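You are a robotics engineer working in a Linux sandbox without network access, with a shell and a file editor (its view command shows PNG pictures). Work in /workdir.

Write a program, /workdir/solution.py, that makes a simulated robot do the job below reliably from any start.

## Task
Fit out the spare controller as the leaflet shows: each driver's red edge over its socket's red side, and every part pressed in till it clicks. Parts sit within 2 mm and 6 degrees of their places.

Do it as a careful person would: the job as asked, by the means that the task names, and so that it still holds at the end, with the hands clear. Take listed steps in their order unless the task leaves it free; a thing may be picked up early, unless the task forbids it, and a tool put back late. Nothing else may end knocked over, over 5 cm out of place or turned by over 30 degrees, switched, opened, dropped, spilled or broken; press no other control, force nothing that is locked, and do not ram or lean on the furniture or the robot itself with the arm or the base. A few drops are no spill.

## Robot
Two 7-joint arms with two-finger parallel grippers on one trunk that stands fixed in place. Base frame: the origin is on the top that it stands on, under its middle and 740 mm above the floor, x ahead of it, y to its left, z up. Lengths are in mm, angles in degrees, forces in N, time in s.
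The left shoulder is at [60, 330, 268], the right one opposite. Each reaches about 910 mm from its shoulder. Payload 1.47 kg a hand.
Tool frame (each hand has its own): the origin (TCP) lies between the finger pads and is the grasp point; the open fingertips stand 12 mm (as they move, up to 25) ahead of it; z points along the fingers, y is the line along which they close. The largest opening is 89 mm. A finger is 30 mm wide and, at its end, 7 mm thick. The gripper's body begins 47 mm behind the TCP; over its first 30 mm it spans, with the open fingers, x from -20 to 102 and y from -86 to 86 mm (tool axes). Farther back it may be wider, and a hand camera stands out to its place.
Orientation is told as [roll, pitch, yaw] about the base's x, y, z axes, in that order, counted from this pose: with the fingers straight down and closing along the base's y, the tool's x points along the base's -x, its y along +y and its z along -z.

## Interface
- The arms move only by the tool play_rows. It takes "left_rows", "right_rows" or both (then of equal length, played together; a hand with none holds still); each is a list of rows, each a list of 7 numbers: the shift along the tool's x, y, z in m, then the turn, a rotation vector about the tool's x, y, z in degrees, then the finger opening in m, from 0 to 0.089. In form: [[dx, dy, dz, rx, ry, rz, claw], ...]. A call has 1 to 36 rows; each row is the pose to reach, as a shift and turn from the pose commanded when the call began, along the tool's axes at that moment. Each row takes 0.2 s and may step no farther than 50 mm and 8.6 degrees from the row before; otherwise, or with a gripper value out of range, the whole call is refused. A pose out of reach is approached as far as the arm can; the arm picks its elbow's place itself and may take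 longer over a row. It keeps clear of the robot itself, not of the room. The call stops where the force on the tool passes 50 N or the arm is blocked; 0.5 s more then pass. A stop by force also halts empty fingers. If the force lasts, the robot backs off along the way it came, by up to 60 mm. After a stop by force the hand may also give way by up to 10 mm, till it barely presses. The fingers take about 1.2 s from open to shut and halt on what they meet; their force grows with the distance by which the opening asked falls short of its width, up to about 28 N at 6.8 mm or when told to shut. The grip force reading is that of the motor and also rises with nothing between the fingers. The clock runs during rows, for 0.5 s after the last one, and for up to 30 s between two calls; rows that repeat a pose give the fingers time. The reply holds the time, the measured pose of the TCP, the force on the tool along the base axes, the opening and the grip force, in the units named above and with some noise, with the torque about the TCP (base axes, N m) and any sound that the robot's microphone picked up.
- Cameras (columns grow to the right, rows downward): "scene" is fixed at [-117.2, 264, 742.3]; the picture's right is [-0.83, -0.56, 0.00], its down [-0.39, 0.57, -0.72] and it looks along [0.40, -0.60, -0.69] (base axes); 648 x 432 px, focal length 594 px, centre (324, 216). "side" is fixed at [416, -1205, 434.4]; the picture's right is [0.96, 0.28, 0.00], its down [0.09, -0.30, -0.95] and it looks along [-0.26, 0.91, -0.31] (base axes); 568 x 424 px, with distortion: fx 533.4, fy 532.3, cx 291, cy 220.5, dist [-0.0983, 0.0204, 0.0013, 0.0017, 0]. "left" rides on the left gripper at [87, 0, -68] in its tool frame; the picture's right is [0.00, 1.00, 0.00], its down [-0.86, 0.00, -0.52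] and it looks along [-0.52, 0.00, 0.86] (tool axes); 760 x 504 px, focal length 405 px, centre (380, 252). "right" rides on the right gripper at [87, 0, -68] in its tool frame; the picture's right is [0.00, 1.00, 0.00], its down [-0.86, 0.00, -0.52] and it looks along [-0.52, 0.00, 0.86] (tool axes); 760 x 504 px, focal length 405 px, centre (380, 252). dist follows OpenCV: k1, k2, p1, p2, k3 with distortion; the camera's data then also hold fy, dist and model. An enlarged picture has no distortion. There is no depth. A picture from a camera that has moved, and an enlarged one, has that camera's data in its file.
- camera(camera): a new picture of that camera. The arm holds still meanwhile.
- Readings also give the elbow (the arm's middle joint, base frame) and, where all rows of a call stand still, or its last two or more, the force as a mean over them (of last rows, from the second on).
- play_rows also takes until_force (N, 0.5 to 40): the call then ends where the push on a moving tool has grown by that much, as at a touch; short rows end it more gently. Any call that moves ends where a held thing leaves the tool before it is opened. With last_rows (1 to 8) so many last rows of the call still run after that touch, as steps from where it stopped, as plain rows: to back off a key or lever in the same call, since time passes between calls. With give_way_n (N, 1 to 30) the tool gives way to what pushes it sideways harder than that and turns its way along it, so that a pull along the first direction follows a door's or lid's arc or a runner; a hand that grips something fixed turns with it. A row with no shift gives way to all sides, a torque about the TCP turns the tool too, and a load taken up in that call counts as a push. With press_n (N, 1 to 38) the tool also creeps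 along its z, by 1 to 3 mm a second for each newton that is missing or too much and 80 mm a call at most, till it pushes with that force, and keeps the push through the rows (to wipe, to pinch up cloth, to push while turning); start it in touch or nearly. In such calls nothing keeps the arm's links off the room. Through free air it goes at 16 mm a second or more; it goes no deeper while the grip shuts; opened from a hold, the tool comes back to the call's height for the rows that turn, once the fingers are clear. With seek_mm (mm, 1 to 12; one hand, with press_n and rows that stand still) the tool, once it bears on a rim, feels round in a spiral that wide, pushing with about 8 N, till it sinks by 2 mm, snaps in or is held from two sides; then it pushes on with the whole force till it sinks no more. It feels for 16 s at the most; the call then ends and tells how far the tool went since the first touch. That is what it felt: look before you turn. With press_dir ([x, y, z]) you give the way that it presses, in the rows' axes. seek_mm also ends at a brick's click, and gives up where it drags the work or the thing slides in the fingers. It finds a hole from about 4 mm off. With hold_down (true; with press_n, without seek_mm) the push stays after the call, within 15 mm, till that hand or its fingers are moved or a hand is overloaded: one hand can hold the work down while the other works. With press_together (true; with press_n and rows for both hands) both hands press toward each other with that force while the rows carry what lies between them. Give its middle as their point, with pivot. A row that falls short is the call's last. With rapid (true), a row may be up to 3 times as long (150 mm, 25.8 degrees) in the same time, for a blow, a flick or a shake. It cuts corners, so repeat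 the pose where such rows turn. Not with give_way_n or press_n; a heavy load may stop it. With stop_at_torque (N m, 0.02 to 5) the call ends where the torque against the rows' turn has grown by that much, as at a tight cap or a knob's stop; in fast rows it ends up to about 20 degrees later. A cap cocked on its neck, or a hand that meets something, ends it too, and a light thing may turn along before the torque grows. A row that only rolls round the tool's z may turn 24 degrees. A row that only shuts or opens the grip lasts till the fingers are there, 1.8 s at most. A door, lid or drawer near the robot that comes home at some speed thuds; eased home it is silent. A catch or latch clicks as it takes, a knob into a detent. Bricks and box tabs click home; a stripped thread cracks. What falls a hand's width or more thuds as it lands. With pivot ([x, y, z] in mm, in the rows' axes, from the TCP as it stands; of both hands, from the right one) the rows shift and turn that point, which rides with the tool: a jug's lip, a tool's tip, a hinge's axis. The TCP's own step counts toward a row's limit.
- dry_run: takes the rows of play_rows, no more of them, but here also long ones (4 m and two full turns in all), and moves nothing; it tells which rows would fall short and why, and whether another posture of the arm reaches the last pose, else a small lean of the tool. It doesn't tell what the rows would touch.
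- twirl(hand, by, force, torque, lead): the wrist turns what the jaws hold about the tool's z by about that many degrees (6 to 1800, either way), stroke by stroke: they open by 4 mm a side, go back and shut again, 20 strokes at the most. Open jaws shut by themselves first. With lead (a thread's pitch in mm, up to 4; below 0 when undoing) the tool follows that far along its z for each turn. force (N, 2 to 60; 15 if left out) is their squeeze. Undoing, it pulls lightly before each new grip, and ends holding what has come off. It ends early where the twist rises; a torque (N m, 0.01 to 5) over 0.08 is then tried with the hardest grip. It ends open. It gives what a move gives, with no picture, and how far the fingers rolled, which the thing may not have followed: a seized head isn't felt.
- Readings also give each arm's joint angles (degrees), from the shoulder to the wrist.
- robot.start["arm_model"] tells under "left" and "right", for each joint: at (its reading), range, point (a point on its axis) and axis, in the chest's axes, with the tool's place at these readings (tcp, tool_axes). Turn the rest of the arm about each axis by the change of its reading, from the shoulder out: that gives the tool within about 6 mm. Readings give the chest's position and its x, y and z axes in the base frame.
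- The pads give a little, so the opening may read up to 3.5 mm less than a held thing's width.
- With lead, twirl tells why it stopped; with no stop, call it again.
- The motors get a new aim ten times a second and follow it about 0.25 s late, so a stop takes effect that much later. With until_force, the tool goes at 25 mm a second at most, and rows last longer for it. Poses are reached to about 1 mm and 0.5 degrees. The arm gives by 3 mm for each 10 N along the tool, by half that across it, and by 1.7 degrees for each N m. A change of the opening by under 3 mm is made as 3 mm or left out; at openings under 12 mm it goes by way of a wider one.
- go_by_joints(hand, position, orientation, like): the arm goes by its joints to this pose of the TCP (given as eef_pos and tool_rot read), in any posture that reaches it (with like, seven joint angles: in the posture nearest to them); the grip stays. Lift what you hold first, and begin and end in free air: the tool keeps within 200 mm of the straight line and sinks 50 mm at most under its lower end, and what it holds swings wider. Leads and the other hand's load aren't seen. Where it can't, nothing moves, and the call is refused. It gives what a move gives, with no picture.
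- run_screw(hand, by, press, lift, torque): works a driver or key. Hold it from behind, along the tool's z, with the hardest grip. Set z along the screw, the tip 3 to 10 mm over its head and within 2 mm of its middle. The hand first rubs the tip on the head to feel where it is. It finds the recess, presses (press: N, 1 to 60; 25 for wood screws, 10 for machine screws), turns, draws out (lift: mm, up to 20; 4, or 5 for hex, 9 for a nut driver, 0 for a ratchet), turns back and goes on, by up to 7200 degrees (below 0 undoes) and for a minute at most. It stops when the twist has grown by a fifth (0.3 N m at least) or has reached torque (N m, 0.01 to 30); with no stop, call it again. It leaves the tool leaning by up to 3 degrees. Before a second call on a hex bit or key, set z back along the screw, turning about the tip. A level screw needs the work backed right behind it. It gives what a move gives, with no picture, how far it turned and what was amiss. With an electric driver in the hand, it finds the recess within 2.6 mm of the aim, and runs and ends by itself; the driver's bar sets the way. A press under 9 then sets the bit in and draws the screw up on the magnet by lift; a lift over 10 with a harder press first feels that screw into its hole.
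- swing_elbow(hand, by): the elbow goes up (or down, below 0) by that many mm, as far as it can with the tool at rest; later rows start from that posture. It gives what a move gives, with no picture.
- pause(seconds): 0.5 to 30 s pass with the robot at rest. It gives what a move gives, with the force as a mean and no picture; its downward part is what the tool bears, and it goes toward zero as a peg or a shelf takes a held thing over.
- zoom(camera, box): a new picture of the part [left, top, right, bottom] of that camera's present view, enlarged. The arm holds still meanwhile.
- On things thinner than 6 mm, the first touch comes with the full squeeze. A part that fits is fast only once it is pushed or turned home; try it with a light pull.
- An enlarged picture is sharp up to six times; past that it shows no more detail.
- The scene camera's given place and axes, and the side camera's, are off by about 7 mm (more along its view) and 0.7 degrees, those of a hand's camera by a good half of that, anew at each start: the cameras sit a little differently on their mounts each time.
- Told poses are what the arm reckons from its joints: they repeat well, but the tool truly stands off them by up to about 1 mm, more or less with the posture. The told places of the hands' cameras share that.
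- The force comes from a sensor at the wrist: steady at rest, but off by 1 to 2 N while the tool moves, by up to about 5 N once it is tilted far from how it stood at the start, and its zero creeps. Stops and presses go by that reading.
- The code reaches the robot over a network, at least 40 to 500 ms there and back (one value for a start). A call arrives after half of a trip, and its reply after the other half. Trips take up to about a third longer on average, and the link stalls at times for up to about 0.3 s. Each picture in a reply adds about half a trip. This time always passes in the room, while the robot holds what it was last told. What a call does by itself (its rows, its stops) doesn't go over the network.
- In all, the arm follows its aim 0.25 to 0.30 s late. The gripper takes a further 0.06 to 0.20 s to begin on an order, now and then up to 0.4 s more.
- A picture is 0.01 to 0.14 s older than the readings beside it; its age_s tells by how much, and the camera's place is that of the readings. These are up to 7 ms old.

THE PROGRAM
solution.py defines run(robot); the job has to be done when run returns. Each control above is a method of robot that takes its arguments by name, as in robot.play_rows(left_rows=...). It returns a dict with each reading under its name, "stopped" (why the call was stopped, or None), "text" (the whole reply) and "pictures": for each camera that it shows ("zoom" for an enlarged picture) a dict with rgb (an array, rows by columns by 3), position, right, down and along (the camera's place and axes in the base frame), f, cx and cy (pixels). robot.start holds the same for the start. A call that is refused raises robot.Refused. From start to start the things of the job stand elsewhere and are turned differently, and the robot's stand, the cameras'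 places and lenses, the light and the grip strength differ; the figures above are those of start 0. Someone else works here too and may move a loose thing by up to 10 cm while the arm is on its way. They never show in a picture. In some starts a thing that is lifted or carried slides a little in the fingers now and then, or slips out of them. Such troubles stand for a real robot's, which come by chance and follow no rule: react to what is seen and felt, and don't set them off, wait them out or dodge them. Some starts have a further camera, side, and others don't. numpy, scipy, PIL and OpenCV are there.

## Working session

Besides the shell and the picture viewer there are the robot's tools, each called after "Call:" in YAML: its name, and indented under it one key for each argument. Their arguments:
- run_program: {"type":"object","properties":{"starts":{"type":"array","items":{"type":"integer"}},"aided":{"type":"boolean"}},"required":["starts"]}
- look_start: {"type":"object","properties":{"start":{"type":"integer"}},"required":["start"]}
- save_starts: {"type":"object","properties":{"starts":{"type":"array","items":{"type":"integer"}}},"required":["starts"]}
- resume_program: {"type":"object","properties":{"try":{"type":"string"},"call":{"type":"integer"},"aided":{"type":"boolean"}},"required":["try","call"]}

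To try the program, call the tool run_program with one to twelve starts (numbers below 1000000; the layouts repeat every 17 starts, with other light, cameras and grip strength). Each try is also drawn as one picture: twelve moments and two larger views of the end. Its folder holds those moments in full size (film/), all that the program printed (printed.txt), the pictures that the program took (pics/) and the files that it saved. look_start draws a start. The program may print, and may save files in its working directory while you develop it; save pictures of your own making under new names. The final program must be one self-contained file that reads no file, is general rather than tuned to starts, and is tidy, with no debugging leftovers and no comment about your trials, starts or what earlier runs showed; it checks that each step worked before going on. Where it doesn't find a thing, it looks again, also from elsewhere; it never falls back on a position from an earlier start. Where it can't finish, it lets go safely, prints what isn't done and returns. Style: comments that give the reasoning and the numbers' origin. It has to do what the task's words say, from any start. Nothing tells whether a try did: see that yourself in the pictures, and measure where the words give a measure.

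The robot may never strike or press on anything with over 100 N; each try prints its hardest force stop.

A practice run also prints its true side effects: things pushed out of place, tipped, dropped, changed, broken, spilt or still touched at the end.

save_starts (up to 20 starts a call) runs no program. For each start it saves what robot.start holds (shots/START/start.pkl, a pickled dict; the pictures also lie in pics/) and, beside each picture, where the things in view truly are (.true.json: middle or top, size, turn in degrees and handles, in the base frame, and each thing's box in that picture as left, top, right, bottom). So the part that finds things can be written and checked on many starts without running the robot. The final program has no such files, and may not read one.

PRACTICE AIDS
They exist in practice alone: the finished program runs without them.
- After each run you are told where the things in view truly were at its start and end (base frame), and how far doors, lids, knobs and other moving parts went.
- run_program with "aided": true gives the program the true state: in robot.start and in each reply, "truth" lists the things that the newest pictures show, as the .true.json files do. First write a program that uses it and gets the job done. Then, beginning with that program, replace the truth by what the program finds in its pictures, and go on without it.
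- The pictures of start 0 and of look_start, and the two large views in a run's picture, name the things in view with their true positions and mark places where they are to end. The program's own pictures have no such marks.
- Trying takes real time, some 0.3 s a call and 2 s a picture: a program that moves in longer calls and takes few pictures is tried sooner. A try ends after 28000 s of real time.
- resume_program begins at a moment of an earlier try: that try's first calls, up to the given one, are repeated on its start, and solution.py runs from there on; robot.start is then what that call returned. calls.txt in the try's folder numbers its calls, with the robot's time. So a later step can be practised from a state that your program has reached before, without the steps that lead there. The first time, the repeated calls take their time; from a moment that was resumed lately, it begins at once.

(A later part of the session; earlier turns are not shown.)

Call:
run_program:
  starts: [44,45,46,47,48,49,50,51,52,53,54,55]

```text
start 44: the program ran to its end; ended at 859 s after 528 calls; force stops 0; side effects: none; picture: runs/037_start44/film.png
truly, at the start (base frame, mm): blue stepper driver middle [148.0, -250.0, 16.0], turned -87.0 degrees; blue stepper driver middle [197.0, -198.0, 16.0], turned -87.0 degrees; blue stepper driver middle [252.0, -245.0, 16.0], turned -87.0 degrees; gold stepper driver middle [200.0, -248.0, 16.0], turned -87.0 degrees; gold stepper driver middle [145.0, -200.0, 16.0], turned -87.0 degrees; red fuse middle [249.0, -606.0, 15.0], turned -64.0 degrees; blue fuse middle [166.0, -646.0, 15.0], turned -64.0 degrees; yellow fuse middle [207.0, -626.0, 15.0], turned -64.0 degrees; bed relay middle [290.0,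 -586.0, 22.0], turned -64.0 degrees; fan bridge middle [312.0, -438.0, 22.0], turned -108.0 degrees; carriage leaflet middle [549.0, 88.0, 133.0], turned -90.0 degrees; thumb nut middle [266.0, 60.0, 41.0], turned -90.0 degrees; carriage wheel middle [266.0, 60.0, 19.0], turned -90.0 degrees; thumb nut middle [266.0, 116.0, 41.0], turned -90.0 degrees; front plate middle [236.0, 88.0, 38.0], turned -90.0 degrees; carriage wheel middle [230.0, -112.0, 17.0], turned -90.0 degrees
truly, at the end (base frame, mm): blue stepper driver middle [277.0, -405.0, 26.0], turned -90.0 degrees; blue stepper driver middle [277.0, -376.0, 26.0], turned -90.0 degrees; blue stepper driver middle [277.0, -347.0, 26.0], turned -90.0 degrees; gold stepper driver middle [277.0, -434.0, 26.0], turned -90.0 degrees; gold stepper driver middle [277.0, -463.0, 26.0], turned -90.0 degrees; red fuse middle [221.0, -343.0, 24.0], turned -90.0 degrees; blue fuse middle [221.0, -381.0, 24.0], turned -90.0 degrees; yellow fuse middle [221.0, -419.0, 24.0], turned -90.0 degrees; bed relay middle [221.0, -459.0, 30.0], turned -90.0 degrees; fan bridge middle [277.0, -405.0, 36.0], turned -90.0 degrees; antistatic mat middle [199.0, -223.0, 2.0], turned -87.0 degrees; carriage wheel middle [230.0, -112.0, 17.0], turned -90.0 degrees; thumb nut middle [266.0, 116.0, 41.0], turned -90.0 degrees; wheel stand middle [230.0, -112.0, 9.0], turned -90.0 degrees; controller leaflet middle [542.0, -468.0, 133.0], turned -86.0 degrees; carriage leaflet middle [549.0, 88.0, 133.0], turned -90.0 degrees
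blue driver in socket X: it is no longer where it was seen
All ten parts are pressed home.

start 45: the program ran to its end; ended at 543 s after 393 calls; force stops 0; side effects: none; picture: runs/037_start45/film.png
truly, at the start (base frame, mm): blue stepper driver middle [237.0, -239.0, 16.0], turned -103.0 degrees; blue stepper driver middle [299.0, -202.0, 16.0], turned -103.0 degrees; blue stepper driver middle [338.0, -262.0, 16.0], turned -103.0 degrees; gold stepper driver middle [287.0, -251.0, 16.0], turned -103.0 degrees; gold stepper driver middle [248.0, -190.0, 16.0], turned -103.0 degrees; red fuse middle [343.0, -569.0, 15.0], turned -73.0 degrees; blue fuse middle [255.0, -596.0, 15.0], turned -73.0 degrees; yellow fuse middle [299.0, -582.0, 15.0], turned -73.0 degrees; bed relay middle [387.0, -555.0, 22.0], turned -73.0 degrees; fan bridge middle [353.0, -401.0, 22.0], turned -94.0 degrees; carriage leaflet middle [549.0, 88.0, 133.0], turned -90.0 degrees; thumb nut middle [266.0, 60.0, 41.0], turned -90.0 degrees; carriage wheel middle [230.0, -112.0, 17.0], turned -90.0 degrees; carriage wheel middle [266.0, 60.0, 19.0], turned -90.0 degrees; thumb nut middle [266.0, 116.0, 41.0], turned -90.0 degrees; front plate middle [236.0, 88.0, 38.0], turned -90.0 degrees
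truly, at the end (base frame, mm): blue stepper driver middle [277.0, -405.0, 26.0], turned -90.0 degrees; blue stepper driver middle [277.0, -347.0, 26.0], turned -90.0 degrees; blue stepper driver middle [277.0, -376.0, 26.0], turned -91.0 degrees; gold stepper driver middle [277.0, -463.0, 26.0], turned -90.0 degrees; gold stepper driver middle [277.0, -434.0, 26.0], turned -90.0 degrees; red fuse middle [221.0, -343.0, 24.0], turned -90.0 degrees; blue fuse middle [221.0, -381.0, 24.0], turned -90.0 degrees; yellow fuse middle [221.0, -419.0, 24.0], turned -90.0 degrees; bed relay middle [221.0, -459.0, 30.0], turned -90.0 degrees; fan bridge middle [277.0, -405.0, 36.0], turned -90.0 degrees; antistatic mat middle [293.0, -226.0, 2.0], turned -103.0 degrees; carriage wheel middle [230.0, -112.0, 17.0], turned -90.0 degrees; thumb nut middle [266.0, 116.0, 41.0], turned -90.0 degrees; wheel stand middle [230.0, -112.0, 9.0], turned -90.0 degrees; controller leaflet middle [556.0, -475.0, 133.0], turned -96.0 degrees; fuse stand middle [321.0, -575.0, 7.0], turned -73.0 degrees
All ten parts are pressed home.

start 46: the program ran to its end; ended at 580 s after 391 calls; force stops 0; side effects: none; picture: runs/037_start46/film.png
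truly, at the start (base frame, mm): blue stepper driver middle [182.0, -256.0, 16.0], turned -77.0 degrees; blue stepper driver middle [222.0, -196.0, 16.0], turned -77.0 degrees; blue stepper driver middle [284.0, -233.0, 16.0], turned -77.0 degrees; gold stepper driver middle [233.0, -244.0, 16.0], turned -77.0 degrees; gold stepper driver middle [171.0, -207.0, 16.0], turned -77.0 degrees; red fuse middle [262.0, -615.0, 15.0], turned -81.0 degrees; blue fuse middle [171.0, -630.0, 15.0], turned -81.0 degrees; yellow fuse middle [216.0, -623.0, 15.0], turned -81.0 degrees; bed relay middle [307.0, -608.0, 22.0], turned -81.0 degrees; fan bridge middle [361.0, -401.0, 22.0], turned -77.0 degrees; carriage leaflet middle [549.0, 88.0, 133.0], turned -90.0 degrees; thumb nut middle [266.0, 60.0, 41.0], turned -90.0 degrees; thumb nut middle [266.0, 116.0, 41.0], turned -90.0 degrees; carriage wheel middle [266.0, 60.0, 19.0], turned -90.0 degrees; fuse stand middle [239.0, -619.0, 7.0], turned -81.0 degrees; front plate middle [236.0, 88.0, 38.0], turned -90.0 degrees
truly, at the end (base frame, mm): blue stepper driver middle [277.0, -405.0, 26.0], turned -90.0 degrees; blue stepper driver middle [277.0, -347.0, 26.0], turned -90.0 degrees; blue stepper driver middle [277.0, -376.0, 26.0], turned -90.0 degrees; gold stepper driver middle [277.0, -463.0, 26.0], turned -90.0 degrees; gold stepper driver middle [277.0, -434.0, 26.0], turned -90.0 degrees; red fuse middle [221.0, -343.0, 24.0], turned -90.0 degrees; blue fuse middle [221.0, -381.0, 24.0], turned -90.0 degrees; yellow fuse middle [221.0, -419.0, 24.0], turned -90.0 degrees; bed relay middle [221.0, -459.0, 30.0], turned -90.0 degrees; fan bridge middle [277.0, -405.0, 36.0], turned -90.0 degrees; antistatic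 mat middle [227.0, -220.0, 2.0], turned -77.0 degrees; carriage wheel middle [230.0, -112.0, 17.0], turned -90.0 degrees; controller leaflet middle [572.0, -354.0, 133.0], turned -85.0 degrees; thumb nut middle [266.0, 116.0, 41.0], turned -90.0 degrees; wheel stand middle [230.0, -112.0, 9.0], turned -90.0 degrees; carriage leaflet middle [549.0, 88.0, 133.0], turned -90.0 degrees
All ten parts are pressed home.

start 47: the program ran to its end; ended at 514 s after 358 calls; force stops 0; side effects: none; picture: runs/037_start47/film.png
truly, at the start (base frame, mm): blue stepper driver middle [266.0, -244.0, 16.0], turned -98.0 degrees; blue stepper driver middle [325.0, -202.0, 16.0], turned -98.0 degrees; blue stepper driver middle [369.0, -259.0, 16.0], turned -98.0 degrees; gold stepper driver middle [318.0, -251.0, 16.0], turned -98.0 degrees; gold stepper driver middle [273.0, -194.0, 16.0], turned -98.0 degrees; red fuse middle [280.0, -589.0, 15.0], turned -109.0 degrees; blue fuse middle [193.0, -559.0, 15.0], turned -109.0 degrees; yellow fuse middle [236.0, -574.0, 15.0], turned -109.0 degrees; bed relay middle [323.0, -604.0, 22.0], turned -109.0 degrees; fan bridge middle [377.0, -396.0, 22.0], turned -77.0 degrees; carriage leaflet middle [549.0, 88.0, 133.0], turned -90.0 degrees; thumb nut middle [266.0, 60.0, 41.0], turned -90.0 degrees; fuse stand middle [258.0, -582.0, 7.0], turned -109.0 degrees; front plate middle [236.0, 88.0, 38.0], turned -90.0 degrees; thumb nut middle [205.0, 88.0, 41.0], turned -90.0 degrees; carriage wheel middle [230.0, -112.0, 17.0], turned -90.0 degrees
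truly, at the end (base frame, mm): blue stepper driver middle [277.0, -405.0, 26.0], turned -90.0 degrees; blue stepper driver middle [277.0, -347.0, 26.0], turned -90.0 degrees; blue stepper driver middle [277.0, -376.0, 26.0], turned -90.0 degrees; gold stepper driver middle [277.0, -463.0, 26.0], turned -90.0 degrees; gold stepper driver middle [277.0, -434.0, 26.0], turned -90.0 degrees; red fuse middle [221.0, -343.0, 24.0], turned -90.0 degrees; blue fuse middle [221.0, -381.0, 24.0], turned -90.0 degrees; yellow fuse middle [221.0, -419.0, 24.0], turned -90.0 degrees; bed relay middle [221.0, -459.0, 30.0], turned -90.0 degrees; fan bridge middle [277.0, -405.0, 36.0], turned -90.0 degrees; antistatic mat middle [321.0, -227.0, 2.0], turned -98.0 degrees; carriage wheel middle [230.0, -112.0, 17.0], turned -90.0 degrees; controller leaflet middle [557.0, -403.0, 133.0], turned -85.0 degrees; wheel stand middle [230.0, -112.0, 9.0], turned -90.0 degrees; carriage leaflet middle [549.0, 88.0, 133.0], turned -90.0 degrees; fuse stand middle [258.0, -582.0, 7.0], turned -109.0 degrees
All ten parts are pressed home.

start 48: the program ran to its end; ended at 493 s after 421 calls; force stops 0; side effects: none; picture: runs/037_start48/film.png
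truly, at the start (base frame, mm): blue stepper driver middle [141.0, -159.0, 16.0], turned -82.0 degrees; blue stepper driver middle [185.0, -103.0, 16.0], turned -82.0 degrees; blue stepper driver middle [244.0, -145.0, 16.0], turned -82.0 degrees; gold stepper driver middle [192.0, -152.0, 16.0], turned -82.0 degrees; gold stepper driver middle [133.0, -110.0, 16.0], turned -82.0 degrees; red fuse middle [283.0, -516.0, 15.0], turned -115.0 degrees; blue fuse middle [199.0, -478.0, 15.0], turned -115.0 degrees; yellow fuse middle [241.0, -497.0, 15.0], turned -115.0 degrees; bed relay middle [324.0, -536.0, 22.0], turned -115.0 degrees; fan bridge middle [352.0, -299.0, 22.0], turned -92.0 degrees; controller leaflet middle [558.0, -316.0, 133.0], turned -74.0 degrees; carriage leaflet middle [549.0, 188.0, 133.0], turned -90.0 degrees; carriage wheel middle [230.0, -12.0, 17.0], turned -90.0 degrees; wheel stand middle [230.0, -12.0, 9.0], turned -90.0 degrees; thumb nut middle [266.0, 160.0, 41.0], turned -90.0 degrees; antistatic mat middle [188.0, -127.0, 2.0], turned -82.0 degrees
truly, at the end (base frame, mm): blue stepper driver middle [277.0, -305.0, 26.0], turned -90.0 degrees; blue stepper driver middle [277.0, -247.0, 26.0], turned -90.0 degrees; blue stepper driver middle [277.0, -276.0, 26.0], turned -90.0 degrees; gold stepper driver middle [277.0, -334.0, 26.0], turned -90.0 degrees; gold stepper driver middle [277.0, -363.0, 26.0], turned -90.0 degrees; red fuse middle [221.0, -243.0, 24.0], turned -90.0 degrees; blue fuse middle [221.0, -281.0, 24.0], turned -90.0 degrees; yellow fuse middle [221.0, -319.0, 24.0], turned -90.0 degrees; bed relay middle [221.0, -359.0, 30.0], turned -90.0 degrees; fan bridge middle [277.0, -305.0, 36.0], turned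 -90.0 degrees; thumb nut middle [266.0, 216.0, 41.0], turned -90.0 degrees; carriage leaflet middle [549.0, 188.0, 133.0], turned -90.0 degrees; fuse stand middle [262.0, -506.0, 7.0], turned -115.0 degrees; thumb nut middle [266.0, 160.0, 41.0], turned -90.0 degrees; front plate middle [236.0, 188.0, 38.0], turned -90.0 degrees; controller leaflet middle [558.0, -316.0, 133.0], turned -74.0 degrees
All ten parts are pressed home.

start 49: the program ran to its end; ended at 524 s after 399 calls; force stops 0; side effects: none; picture: runs/037_start49/film.png
truly, at the start (base frame, mm): blue stepper driver middle [177.0, -263.0, 16.0], turned -97.0 degrees; blue stepper driver middle [235.0, -219.0, 16.0], turned -97.0 degrees; blue stepper driver middle [280.0, -275.0, 16.0], turned -97.0 degrees; gold stepper driver middle [229.0, -269.0, 16.0], turned -97.0 degrees; gold stepper driver middle [183.0, -213.0, 16.0], turned -97.0 degrees; red fuse middle [203.0, -611.0, 15.0], turned -98.0 degrees; blue fuse middle [112.0, -598.0, 15.0], turned -98.0 degrees; yellow fuse middle [157.0, -605.0, 15.0], turned -98.0 degrees; bed relay middle [248.0, -618.0, 22.0], turned -98.0 degrees; fan bridge middle [347.0, -493.0, 22.0], turned -107.0 degrees; fuse stand middle [180.0, -608.0, 7.0], turned -98.0 degrees; carriage leaflet middle [549.0, 88.0, 133.0], turned -90.0 degrees; thumb nut middle [266.0, 60.0, 41.0], turned -90.0 degrees; carriage wheel middle [230.0, -112.0, 17.0], turned -90.0 degrees; thumb nut middle [266.0, 116.0, 41.0], turned -90.0 degrees; front plate middle [236.0, 88.0, 38.0], turned -90.0 degrees
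truly, at the end (base frame, mm): blue stepper driver middle [277.0, -405.0, 26.0], turned -90.0 degrees; blue stepper driver middle [277.0, -347.0, 26.0], turned -90.0 degrees; blue stepper driver middle [277.0, -376.0, 26.0], turned -90.0 degrees; gold stepper driver middle [277.0, -463.0, 26.0], turned -90.0 degrees; gold stepper driver middle [277.0, -434.0, 26.0], turned -90.0 degrees; red fuse middle [221.0, -343.0, 24.0], turned -90.0 degrees; blue fuse middle [221.0, -381.0, 24.0], turned -90.0 degrees; yellow fuse middle [221.0, -419.0, 24.0], turned -90.0 degrees; bed relay middle [221.0, -459.0, 30.0], turned -90.0 degrees; fan bridge middle [277.0, -405.0, 36.0], turned -90.0 degrees; antistatic mat middle [232.0, -244.0, 2.0], turned -97.0 degrees; carriage wheel middle [230.0, -112.0, 17.0], turned -90.0 degrees; controller leaflet middle [531.0, -477.0, 133.0], turned -97.0 degrees; thumb nut middle [266.0, 116.0, 41.0], turned -90.0 degrees; wheel stand middle [230.0, -112.0, 9.0], turned -90.0 degrees; carriage leaflet middle [549.0, 88.0, 133.0], turned -90.0 degrees
fan bridge in its posts: it is no longer where it was seen
All ten parts are pressed home.

start 50: the program ran to its end; ended at 479 s after 391 calls; force stops 0; side effects: none; picture: runs/037_start50/film.png
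truly, at the start (base frame, mm): blue stepper driver middle [138.0, -142.0, 16.0], turned -100.0 degrees; blue stepper driver middle [198.0, -102.0, 16.0], turned -100.0 degrees; blue stepper driver middle [241.0, -160.0, 16.0], turned -100.0 degrees; gold stepper driver middle [189.0, -151.0, 16.0], turned -100.0 degrees; gold stepper driver middle [147.0, -93.0, 16.0], turned -100.0 degrees; red fuse middle [313.0, -465.0, 15.0], turned -70.0 degrees; blue fuse middle [226.0, -497.0, 15.0], turned -70.0 degrees; yellow fuse middle [270.0, -481.0, 15.0], turned -70.0 degrees; bed relay middle [356.0, -450.0, 22.0], turned -70.0 degrees; fan bridge middle [358.0, -294.0, 22.0], turned -79.0 degrees; carriage wheel middle [230.0, -12.0, 17.0], turned -90.0 degrees; wheel stand middle [230.0, -12.0, 9.0], turned -90.0 degrees; thumb nut middle [266.0, 160.0, 41.0], turned -90.0 degrees; carriage leaflet middle [549.0, 188.0, 133.0], turned -90.0 degrees; carriage wheel middle [266.0, 160.0, 19.0], turned -90.0 degrees; antistatic mat middle [194.0, -127.0, 2.0], turned -100.0 degrees
truly, at the end (base frame, mm): blue stepper driver middle [277.0, -305.0, 26.0], turned -90.0 degrees; blue stepper driver middle [277.0, -247.0, 26.0], turned -90.0 degrees; blue stepper driver middle [277.0, -276.0, 26.0], turned -90.0 degrees; gold stepper driver middle [277.0, -334.0, 26.0], turned -90.0 degrees; gold stepper driver middle [277.0, -363.0, 26.0], turned -90.0 degrees; red fuse middle [221.0, -243.0, 24.0], turned -90.0 degrees; blue fuse middle [221.0, -281.0, 24.0], turned -90.0 degrees; yellow fuse middle [221.0, -319.0, 24.0], turned -90.0 degrees; bed relay middle [221.0, -359.0, 30.0], turned -90.0 degrees; fan bridge middle [277.0, -305.0, 36.0], turned -90.0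 degrees; fuse stand middle [291.0, -473.0, 7.0], turned -70.0 degrees; thumb nut middle [266.0, 216.0, 41.0], turned -90.0 degrees; carriage leaflet middle [549.0, 188.0, 133.0], turned -90.0 degrees; thumb nut middle [266.0, 160.0, 41.0], turned -90.0 degrees; front plate middle [236.0, 188.0, 38.0], turned -90.0 degrees; thumb nut middle [205.0, 188.0, 41.0], turned -90.0 degrees
blue driver in socket X: it is no longer where it was seen
All ten parts are pressed home.

start 51: the program ran to its end; ended at 1307 s after 985 calls; force stops 0; side effects: none; picture: runs/037_start51/film.png
truly, at the start (base frame, mm): blue stepper driver middle [137.0, -131.0, 16.0], turned -90.0 degrees; blue stepper driver middle [188.0, -80.0, 16.0], turned -90.0 degrees; blue stepper driver middle [241.0, -130.0, 16.0], turned -90.0 degrees; gold stepper driver middle [189.0, -130.0, 16.0], turned -90.0 degrees; gold stepper driver middle [136.0, -81.0, 16.0], turned -90.0 degrees; red fuse middle [283.0, -473.0, 15.0], turned -108.0 degrees; blue fuse middle [195.0, -444.0, 15.0], turned -108.0 degrees; yellow fuse middle [239.0, -458.0, 15.0], turned -108.0 degrees; bed relay middle [326.0, -487.0, 22.0], turned -108.0 degrees; fan bridge middle [391.0, -396.0, 22.0], turned -91.0 degrees; carriage wheel middle [230.0, -12.0, 17.0], turned -90.0 degrees; wheel stand middle [230.0, -12.0, 9.0], turned -90.0 degrees; antistatic mat middle [188.0, -105.0, 2.0], turned -90.0 degrees; carriage leaflet middle [549.0, 188.0, 133.0], turned -90.0 degrees; fuse stand middle [261.0, -466.0, 7.0], turned -108.0 degrees; controller leaflet middle [576.0, -372.0, 133.0], turned -92.0 degrees
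truly, at the end (base frame, mm): blue stepper driver middle [277.0, -305.0, 26.0], turned -90.0 degrees; blue stepper driver middle [277.0, -247.0, 26.0], turned -90.0 degrees; blue stepper driver middle [277.0, -276.0, 26.0], turned -90.0 degrees; gold stepper driver middle [277.0, -334.0, 26.0], turned -90.0 degrees; gold stepper driver middle [277.0, -363.0, 26.0], turned -90.0 degrees; red fuse middle [221.0, -243.0, 24.0], turned -90.0 degrees; blue fuse middle [221.0, -281.0, 24.0], turned -90.0 degrees; yellow fuse middle [221.0, -319.0, 24.0], turned 90.0 degrees; bed relay middle [221.0, -359.0, 30.0], turned -90.0 degrees; fan bridge middle [277.0, -305.0, 36.0], turned -90.0 degrees; fuse stand middle [261.0, -466.0, 7.0], turned -108.0 degrees; carriage leaflet middle [549.0, 188.0, 133.0], turned -90.0 degrees; controller leaflet middle [576.0, -372.0, 133.0], turned -92.0 degrees; antistatic mat middle [188.0, -105.0, 2.0], turned -90.0 degrees; carriage wheel middle [230.0, -12.0, 17.0], turned -90.0 degrees
red fuse in the 10 A holder: it slipped out of the fingers
red fuse in the 10 A holder: the fingers did not close on it
red fuse in the 10 A holder: the fingers find no room round it
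red fuse in the 10 A holder: the fingers find no room round it
red fuse in the 10 A holder: it is out of reach
yellow fuse in the 20 A holder: it slipped out of the fingers
yellow fuse in the 20 A holder: it is out of reach
yellow fuse in the 20 A holder: it is out of reach
yellow fuse in the 20 A holder: it is out of reach
yellow fuse in the 20 A holder: it is out of reach
yellow fuse in the 20 A holder: the fingers did not close on it
All ten parts are pressed home.

start 52: the program ran to its end; ended at 500 s after 399 calls; force stops 0; side effects: none; picture: runs/037_start52/film.png
truly, at the start (base frame, mm): blue stepper driver middle [232.0, -239.0, 16.0], turned -86.0 degrees; blue stepper driver middle [281.0, -186.0, 16.0], turned -86.0 degrees; blue stepper driver middle [336.0, -232.0, 16.0], turned -86.0 degrees; gold stepper driver middle [284.0, -236.0, 16.0], turned -86.0 degrees; gold stepper driver middle [229.0, -190.0, 16.0], turned -86.0 degrees; red fuse middle [375.0, -568.0, 15.0], turned -73.0 degrees; blue fuse middle [287.0, -595.0, 15.0], turned -73.0 degrees; yellow fuse middle [331.0, -582.0, 15.0], turned -73.0 degrees; bed relay middle [419.0, -555.0, 22.0], turned -73.0 degrees; fan bridge middle [377.0, -378.0, 22.0], turned -60.0 degrees; carriage leaflet middle [549.0, 88.0, 133.0], turned -90.0 degrees; thumb nut middle [266.0, 60.0, 41.0], turned -90.0 degrees; carriage wheel middle [266.0, 60.0, 19.0], turned -90.0 degrees; thumb nut middle [266.0, 116.0, 41.0], turned -90.0 degrees; front plate middle [236.0, 88.0, 38.0], turned -90.0 degrees; carriage wheel middle [230.0, -112.0, 17.0], turned -90.0 degrees
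truly, at the end (base frame, mm): blue stepper driver middle [277.0, -405.0, 26.0], turned -90.0 degrees; blue stepper driver middle [277.0, -347.0, 26.0], turned -90.0 degrees; blue stepper driver middle [277.0, -376.0, 26.0], turned -90.0 degrees; gold stepper driver middle [277.0, -463.0, 26.0], turned -90.0 degrees; gold stepper driver middle [277.0, -434.0, 26.0], turned -90.0 degrees; red fuse middle [221.0, -343.0, 24.0], turned -90.0 degrees; blue fuse middle [221.0, -381.0, 24.0], turned -90.0 degrees; yellow fuse middle [221.0, -419.0, 24.0], turned -90.0 degrees; bed relay middle [221.0, -459.0, 30.0], turned -90.0 degrees; fan bridge middle [277.0, -405.0, 36.0], turned -90.0 degrees; antistatic mat middle [282.0, -211.0, 2.0], turned -86.0 degrees; carriage wheel middle [230.0, -112.0, 17.0], turned -90.0 degrees; thumb nut middle [266.0, 116.0, 41.0], turned -90.0 degrees; wheel stand middle [230.0, -112.0, 9.0], turned -90.0 degrees; controller leaflet middle [588.0, -387.0, 133.0], turned -95.0 degrees; carriage leaflet middle [549.0, 88.0, 133.0], turned -90.0 degrees
All ten parts are pressed home.

start 53: the program ran to its end; ended at 556 s after 385 calls; force stops 0; side effects: none; picture: runs/037_start53/film.png
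truly, at the start (base frame, mm): blue stepper driver middle [181.0, -239.0, 16.0], turned -96.0 degrees; blue stepper driver middle [238.0, -195.0, 16.0], turned -96.0 degrees; blue stepper driver middle [284.0, -251.0, 16.0], turned -96.0 degrees; gold stepper driver middle [232.0, -245.0, 16.0], turned -96.0 degrees; gold stepper driver middle [186.0, -190.0, 16.0], turned -96.0 degrees; red fuse middle [304.0, -584.0, 15.0], turned -113.0 degrees; blue fuse middle [219.0, -548.0, 15.0], turned -113.0 degrees; yellow fuse middle [261.0, -566.0, 15.0], turned -113.0 degrees; bed relay middle [346.0, -602.0, 22.0], turned -113.0 degrees; fan bridge middle [369.0, -406.0, 22.0], turned -87.0 degrees; carriage leaflet middle [549.0, 88.0, 133.0], turned -90.0 degrees; thumb nut middle [266.0, 60.0, 41.0], turned -90.0 degrees; carriage wheel middle [266.0, 60.0, 19.0], turned -90.0 degrees; thumb nut middle [266.0, 116.0, 41.0], turned -90.0 degrees; front plate middle [236.0, 88.0, 38.0], turned -90.0 degrees; carriage wheel middle [230.0, -112.0, 17.0], turned -90.0 degrees
truly, at the end (base frame, mm): blue stepper driver middle [277.0, -405.0, 26.0], turned -90.0 degrees; blue stepper driver middle [277.0, -347.0, 26.0], turned -90.0 degrees; blue stepper driver middle [277.0, -376.0, 26.0], turned -90.0 degrees; gold stepper driver middle [277.0, -463.0, 26.0], turned -90.0 degrees; gold stepper driver middle [277.0, -434.0, 26.0], turned -90.0 degrees; red fuse middle [221.0, -343.0, 24.0], turned -90.0 degrees; blue fuse middle [221.0, -381.0, 24.0], turned -90.0 degrees; yellow fuse middle [221.0, -419.0, 24.0], turned -90.0 degrees; bed relay middle [221.0, -459.0, 30.0], turned -90.0 degrees; fan bridge middle [277.0, -405.0, 36.0], turned -90.0 degrees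; antistatic mat middle [235.0, -220.0, 2.0], turned -96.0 degrees; controller leaflet middle [539.0, -379.0, 133.0], turned -82.0 degrees; carriage wheel middle [230.0, -112.0, 17.0], turned -90.0 degrees; thumb nut middle [266.0, 116.0, 41.0], turned -90.0 degrees; wheel stand middle [230.0, -112.0, 9.0], turned -90.0 degrees; fuse stand middle [282.0, -575.0, 7.0], turned -113.0 degrees
All ten parts are pressed home.

start 54: the program ran to its end; ended at 512 s after 422 calls; force stops 0; side effects: none; picture: runs/037_start54/film.png
truly, at the start (base frame, mm): blue stepper driver middle [241.0, -240.0, 16.0], turned -100.0 degrees; blue stepper driver middle [301.0, -199.0, 16.0], turned -100.0 degrees; blue stepper driver middle [343.0, -258.0, 16.0], turned -100.0 degrees; gold stepper driver middle [292.0, -249.0, 16.0], turned -100.0 degrees; gold stepper driver middle [249.0, -190.0, 16.0], turned -100.0 degrees; red fuse middle [170.0, -607.0, 15.0], turned -104.0 degrees; blue fuse middle [81.0, -584.0, 15.0], turned -104.0 degrees; yellow fuse middle [126.0, -596.0, 15.0], turned -104.0 degrees; bed relay middle [215.0, -618.0, 22.0], turned -104.0 degrees; fan bridge middle [314.0, -430.0, 22.0], turned -108.0 degrees; carriage leaflet middle [549.0, 88.0, 133.0], turned -90.0 degrees; thumb nut middle [266.0, 60.0, 41.0], turned -90.0 degrees; carriage wheel middle [266.0, 60.0, 19.0], turned -90.0 degrees; thumb nut middle [266.0, 116.0, 41.0], turned -90.0 degrees; front plate middle [236.0, 88.0, 38.0], turned -90.0 degrees; carriage wheel middle [266.0, 116.0, 19.0], turned -90.0 degrees
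truly, at the end (base frame, mm): blue stepper driver middle [277.0, -405.0, 26.0], turned -90.0 degrees; blue stepper driver middle [277.0, -347.0, 26.0], turned -90.0 degrees; blue stepper driver middle [277.0, -376.0, 26.0], turned -90.0 degrees; gold stepper driver middle [277.0, -463.0, 26.0], turned -90.0 degrees; gold stepper driver middle [277.0, -434.0, 26.0], turned -90.0 degrees; red fuse middle [221.0, -343.0, 24.0], turned -90.0 degrees; blue fuse middle [221.0, -381.0, 24.0], turned -90.0 degrees; yellow fuse middle [221.0, -419.0, 24.0], turned -90.0 degrees; bed relay middle [221.0, -459.0, 30.0], turned -90.0 degrees; fan bridge middle [277.0, -405.0, 36.0], turned -90.0 degrees; antistatic mat middle [296.0, -224.0, 2.0], turned -100.0 degrees; carriage wheel middle [230.0, -112.0, 17.0], turned -90.0 degrees; controller leaflet middle [534.0, -458.0, 133.0], turned -99.0 degrees; thumb nut middle [266.0, 116.0, 41.0], turned -90.0 degrees; wheel stand middle [230.0, -112.0, 9.0], turned -90.0 degrees; carriage leaflet middle [549.0, 88.0, 133.0], turned -90.0 degrees
blue driver in socket Y: it is no longer where it was seen
All ten parts are pressed home.

start 55: the program ran to its end; ended at 803 s after 541 calls; force stops 0; side effects: none; picture: runs/037_start55/film.png
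truly, at the start (base frame, mm): blue stepper driver middle [193.0, -248.0, 16.0], turned -95.0 degrees; blue stepper driver middle [250.0, -202.0, 16.0], turned -95.0 degrees; blue stepper driver middle [297.0, -257.0, 16.0], turned -95.0 degrees; gold stepper driver middle [245.0, -252.0, 16.0], turned -95.0 degrees; gold stepper driver middle [198.0, -198.0, 16.0], turned -95.0 degrees; red fuse middle [336.0, -573.0, 15.0], turned -92.0 degrees; blue fuse middle [244.0, -569.0, 15.0], turned -92.0 degrees; yellow fuse middle [290.0, -571.0, 15.0], turned -92.0 degrees; bed relay middle [382.0, -574.0, 22.0], turned -92.0 degrees; fan bridge middle [375.0, -411.0, 22.0], turned -99.0 degrees; carriage leaflet middle [549.0, 88.0, 133.0], turned -90.0 degrees; carriage wheel middle [230.0, -112.0, 17.0], turned -90.0 degrees; wheel stand middle [230.0, -112.0, 9.0], turned -90.0 degrees; antistatic mat middle [247.0, -227.0, 2.0], turned -95.0 degrees; fuse stand middle [313.0, -572.0, 7.0], turned -92.0 degrees
truly, at the end (base frame, mm): blue stepper driver middle [277.0, -405.0, 26.0], turned -90.0 degrees; blue stepper driver middle [277.0, -347.0, 26.0], turned -90.0 degrees; blue stepper driver middle [277.0, -376.0, 26.0], turned -89.0 degrees; gold stepper driver middle [277.0, -434.0, 26.0], turned -90.0 degrees; gold stepper driver middle [277.0, -463.0, 26.0], turned -90.0 degrees; red fuse middle [221.0, -343.0, 24.0], turned -90.0 degrees; blue fuse middle [221.0, -381.0, 24.0], turned -90.0 degrees; yellow fuse middle [221.0, -419.0, 24.0], turned -90.0 degrees; bed relay middle [221.0, -459.0, 30.0], turned -90.0 degrees; fan bridge middle [277.0, -405.0, 36.0], turned -90.0 degrees; antistatic mat middle [247.0, -227.0, 2.0], turned -95.0 degrees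; carriage wheel middle [230.0, -112.0, 17.0], turned -90.0 degrees; thumb nut middle [266.0, 116.0, 41.0], turned -90.0 degrees; controller leaflet middle [547.0, -455.0, 133.0], turned -90.0 degrees; wheel stand middle [230.0, -112.0, 9.0], turned -90.0 degrees; fuse stand middle [313.0, -572.0, 7.0], turned -92.0 degrees
yellow fuse in the 20 A holder: it slipped out of the fingers
yellow fuse in the 20 A holder: it is out of reach
All ten parts are pressed home.
```

```bash
cd /workdir; grep -n "TROUBLE fit\|lying\|^>> take\|^<< take\|^>> insert\|^>> pick\|^>> fetch\|^>> turn_up\|^>> put_down\|^<< TROUBLE" runs/037_start51/log.txt | grep -v "driver" | sed -n '/slipped/,$p' | grep -v "TROUBLE fit" | cut -c1-165 | head -70
```

```text
418:<< TROUBLE insert it slipped out of the fingers
436:   lying pic226 -> None tilt=-1 s=0.00 cpu=0.2
455:   lying pic241 -> [ 230.61 -295.31   20.84][114.87  72.96 -92.68] tilt=110 s=0.76 cpu=5.2
462:>> fetch red fuse in the 10 A holder
468:>> take red fuse in the 10 A holder [ 230.61 -295.31   20.84][114.87  72.96 -92.68] [ 220.   -307.69   46.2 ][  79.73 -161.38   -0.  ] (3, np.float64(31.57373163
472:<< TROUBLE take the fingers did not close on it
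473:<< TROUBLE fetch the fingers did not close on it
493:   lying pic263 -> [ 238.8  -295.94   13.55][ 94.66  44.69 -99.16] tilt=87 s=0.87 cpu=5.8
499:>> fetch red fuse in the 10 A holder
500:<< TROUBLE fetch the fingers find no room round it
519:   lying pic276 -> [ 238.56 -296.04   13.17][ 37.95 -80.46  40.17] tilt=87 s=0.86 cpu=5.3
525:>> fetch red fuse in the 10 A holder
526:<< TROUBLE fetch the fingers find no room round it
529:>> pick fan bridge in its posts [ 356.49 -179.58    7.  ][ 0.    0.   -0.01]
536:>> take fan bridge in its posts [ 391.28 -395.65    7.05][ 0.   0.  -1.2] [ 391.28 -395.65   57.93][179.99  -1.89   0.  ] (38.0, 42.0)
540:<< take None held [-0.04  0.   51.06][180.  -0.   0.]
542:>> put_down fan bridge in its posts list list
571:   lying pic304 -> [ 238.82 -295.97   13.7 ][ 94.39  44.35 -99.18] tilt=87 s=0.86 cpu=5.2
577:>> fetch red fuse in the 10 A holder
632:<< TROUBLE fetch it is out of reach
651:   lying pic371 -> [ 238.56 -297.09   14.07][ 94.2   43.96 -99.18] tilt=87 s=0.86 cpu=5.2
657:>> fetch red fuse in the 10 A holder
677:>> take red fuse in the 10 A holder [ 238.56 -297.09   14.07][ 94.2   43.96 -99.18] [ 239.22 -300.31   40.72][177.73  -7.08  23.4 ] (3, np.float64(29.26373123247
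682:<< take None held [-10.79  -3.7   25.66][-59.97 -81.93 -78.72]
683:>> put_down red fuse in the 10 A holder list
706:   lying pic411 -> [ 283.18 -538.85    1.17][ 63.73 -67.13  69.19] tilt=85 s=0.82 cpu=4.8
712:>> turn_up red fuse in the 10 A holder
721:>> take red fuse in the 10 A holder [ 283.18 -538.85    1.17][ 63.73 -67.13  69.19] [ 282.02 -561.24   22.5 ][-86.3  -81.95 -60.42] (np.float64(16.24065646681981
728:<< take None held [-14.     0.    28.42][178.39  -0.   -23.99]
730:>> insert red fuse in the 10 A holder
779:>> pick blue fuse in the 15 A holder [ 219.95 -281.27   20.78][-0.03  0.07  0.01]
787:>> take blue fuse in the 15 A holder [ 194.91 -443.66   12.66][  0.     0.   -18.37] [ 199.03 -445.03   42.68][-175.46   28.38   15.35] (17.2, 21.2)
791:<< take None held [ 1.16  0.   30.71][179.32  -0.   -15.69]
793:>> insert blue fuse in the 15 A holder
843:>> pick yellow fuse in the 20 A holder [ 220.05 -319.24   20.62][-0.12  0.06  0.02]
851:>> take yellow fuse in the 20 A holder [ 238.32 -458.27   12.65][  0.     0.   -18.99] [ 242.43 -459.68   42.67][-175.26   29.32   15.33] (17.2, 21.2)
855:<< take None held [ 0.44  0.   30.35][179.32   0.   -15.69]
857:>> insert yellow fuse in the 20 A holder
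860:<< TROUBLE insert it slipped out of the fingers
880:   lying pic502 -> [ 232.97 -340.15   14.05][-100.53  -38.75 -104.51] tilt=88 s=0.84 cpu=5.4
886:>> fetch yellow fuse in the 20 A holder
975:<< TROUBLE fetch it is out of reach
994:   lying pic603 -> [ 232.52 -340.25   13.62][-32.25  83.49  33.47] tilt=88 s=0.88 cpu=4.7
1000:>> fetch yellow fuse in the 20 A holder
1075:<< TROUBLE fetch it is out of reach
1094:   lying pic690 -> [ 232.74 -340.3    14.18][-32.09  82.89  33.43] tilt=87 s=0.87 cpu=4.7
1100:>> fetch yellow fuse in the 20 A holder
1157:<< TROUBLE fetch it is out of reach
1176:   lying pic759 -> [ 232.59 -340.24   14.01][ -99.85  -38.11 -104.92] tilt=87 s=0.87 cpu=4.7
1182:>> fetch yellow fuse in the 20 A holder
1227:<< TROUBLE fetch it is out of reach
1246:   lying pic816 -> [ 232.55 -340.15   13.83][-31.69  83.06  33.62] tilt=87 s=0.87 cpu=4.6
1252:>> fetch yellow fuse in the 20 A holder
1258:>> take yellow fuse in the 20 A holder [ 232.55 -340.15   13.83][-31.69  83.06  33.62] [ 243.03 -336.13   43.16][   8.27 -134.79    3.42] (3, np.float64(28.7318
1262:<< TROUBLE take the fingers did not close on it
1263:<< TROUBLE fetch the fingers did not close on it
1285:   lying pic840 -> [ 244.36 -344.02   13.91][ -95.77  -43.37 -100.24] tilt=87 s=0.87 cpu=4.7
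1291:>> fetch yellow fuse in the 20 A holder
1296:>> take yellow fuse in the 20 A holder [ 244.36 -344.02   13.91][ -95.77  -43.37 -100.24] [ 245.23 -340.95   42.31][  -8.18 -149.81   -2.19] (3, np.float64(29.2
1303:<< take None held [-15.35  -3.69  25.52][-83.15  45.56  47.09]
1304:>> put_down yellow fuse in the 20 A holder list
1329:   lying pic869 -> [ 269.77 -539.      2.09][ 74.66  60.55 -79.51] tilt=86 s=0.87 cpu=4.5
1335:>> turn_up yellow fuse in the 20 A holder
1344:>> take yellow fuse in the 20 A holder [ 269.77 -539.      2.09][ 57.97 -71.47  62.5 ] [ 265.27 -561.02   23.37][-93.6  -76.42 -65.54] (np.float64(16.2504232009
1351:<< take None held [-13.02   0.    28.46][178.22  -0.   -25.23]
1353:>> insert yellow fuse in the 20 A holder
1431:>> pick relay in its socket [ 220.73 -358.45   21.11][-0.1   0.1   0.07]
1438:>> take relay in its socket [ 326.26 -487.02   12.82][  0.     0.   -18.22] [ 320.56 -485.14   48.78][177.73 -28.5    0.  ] (20.0, 24.0)
1442:<< take None held [ 5.75  0.   35.79][180.  -0.   0.]
1444:>> insert relay in its socket
```

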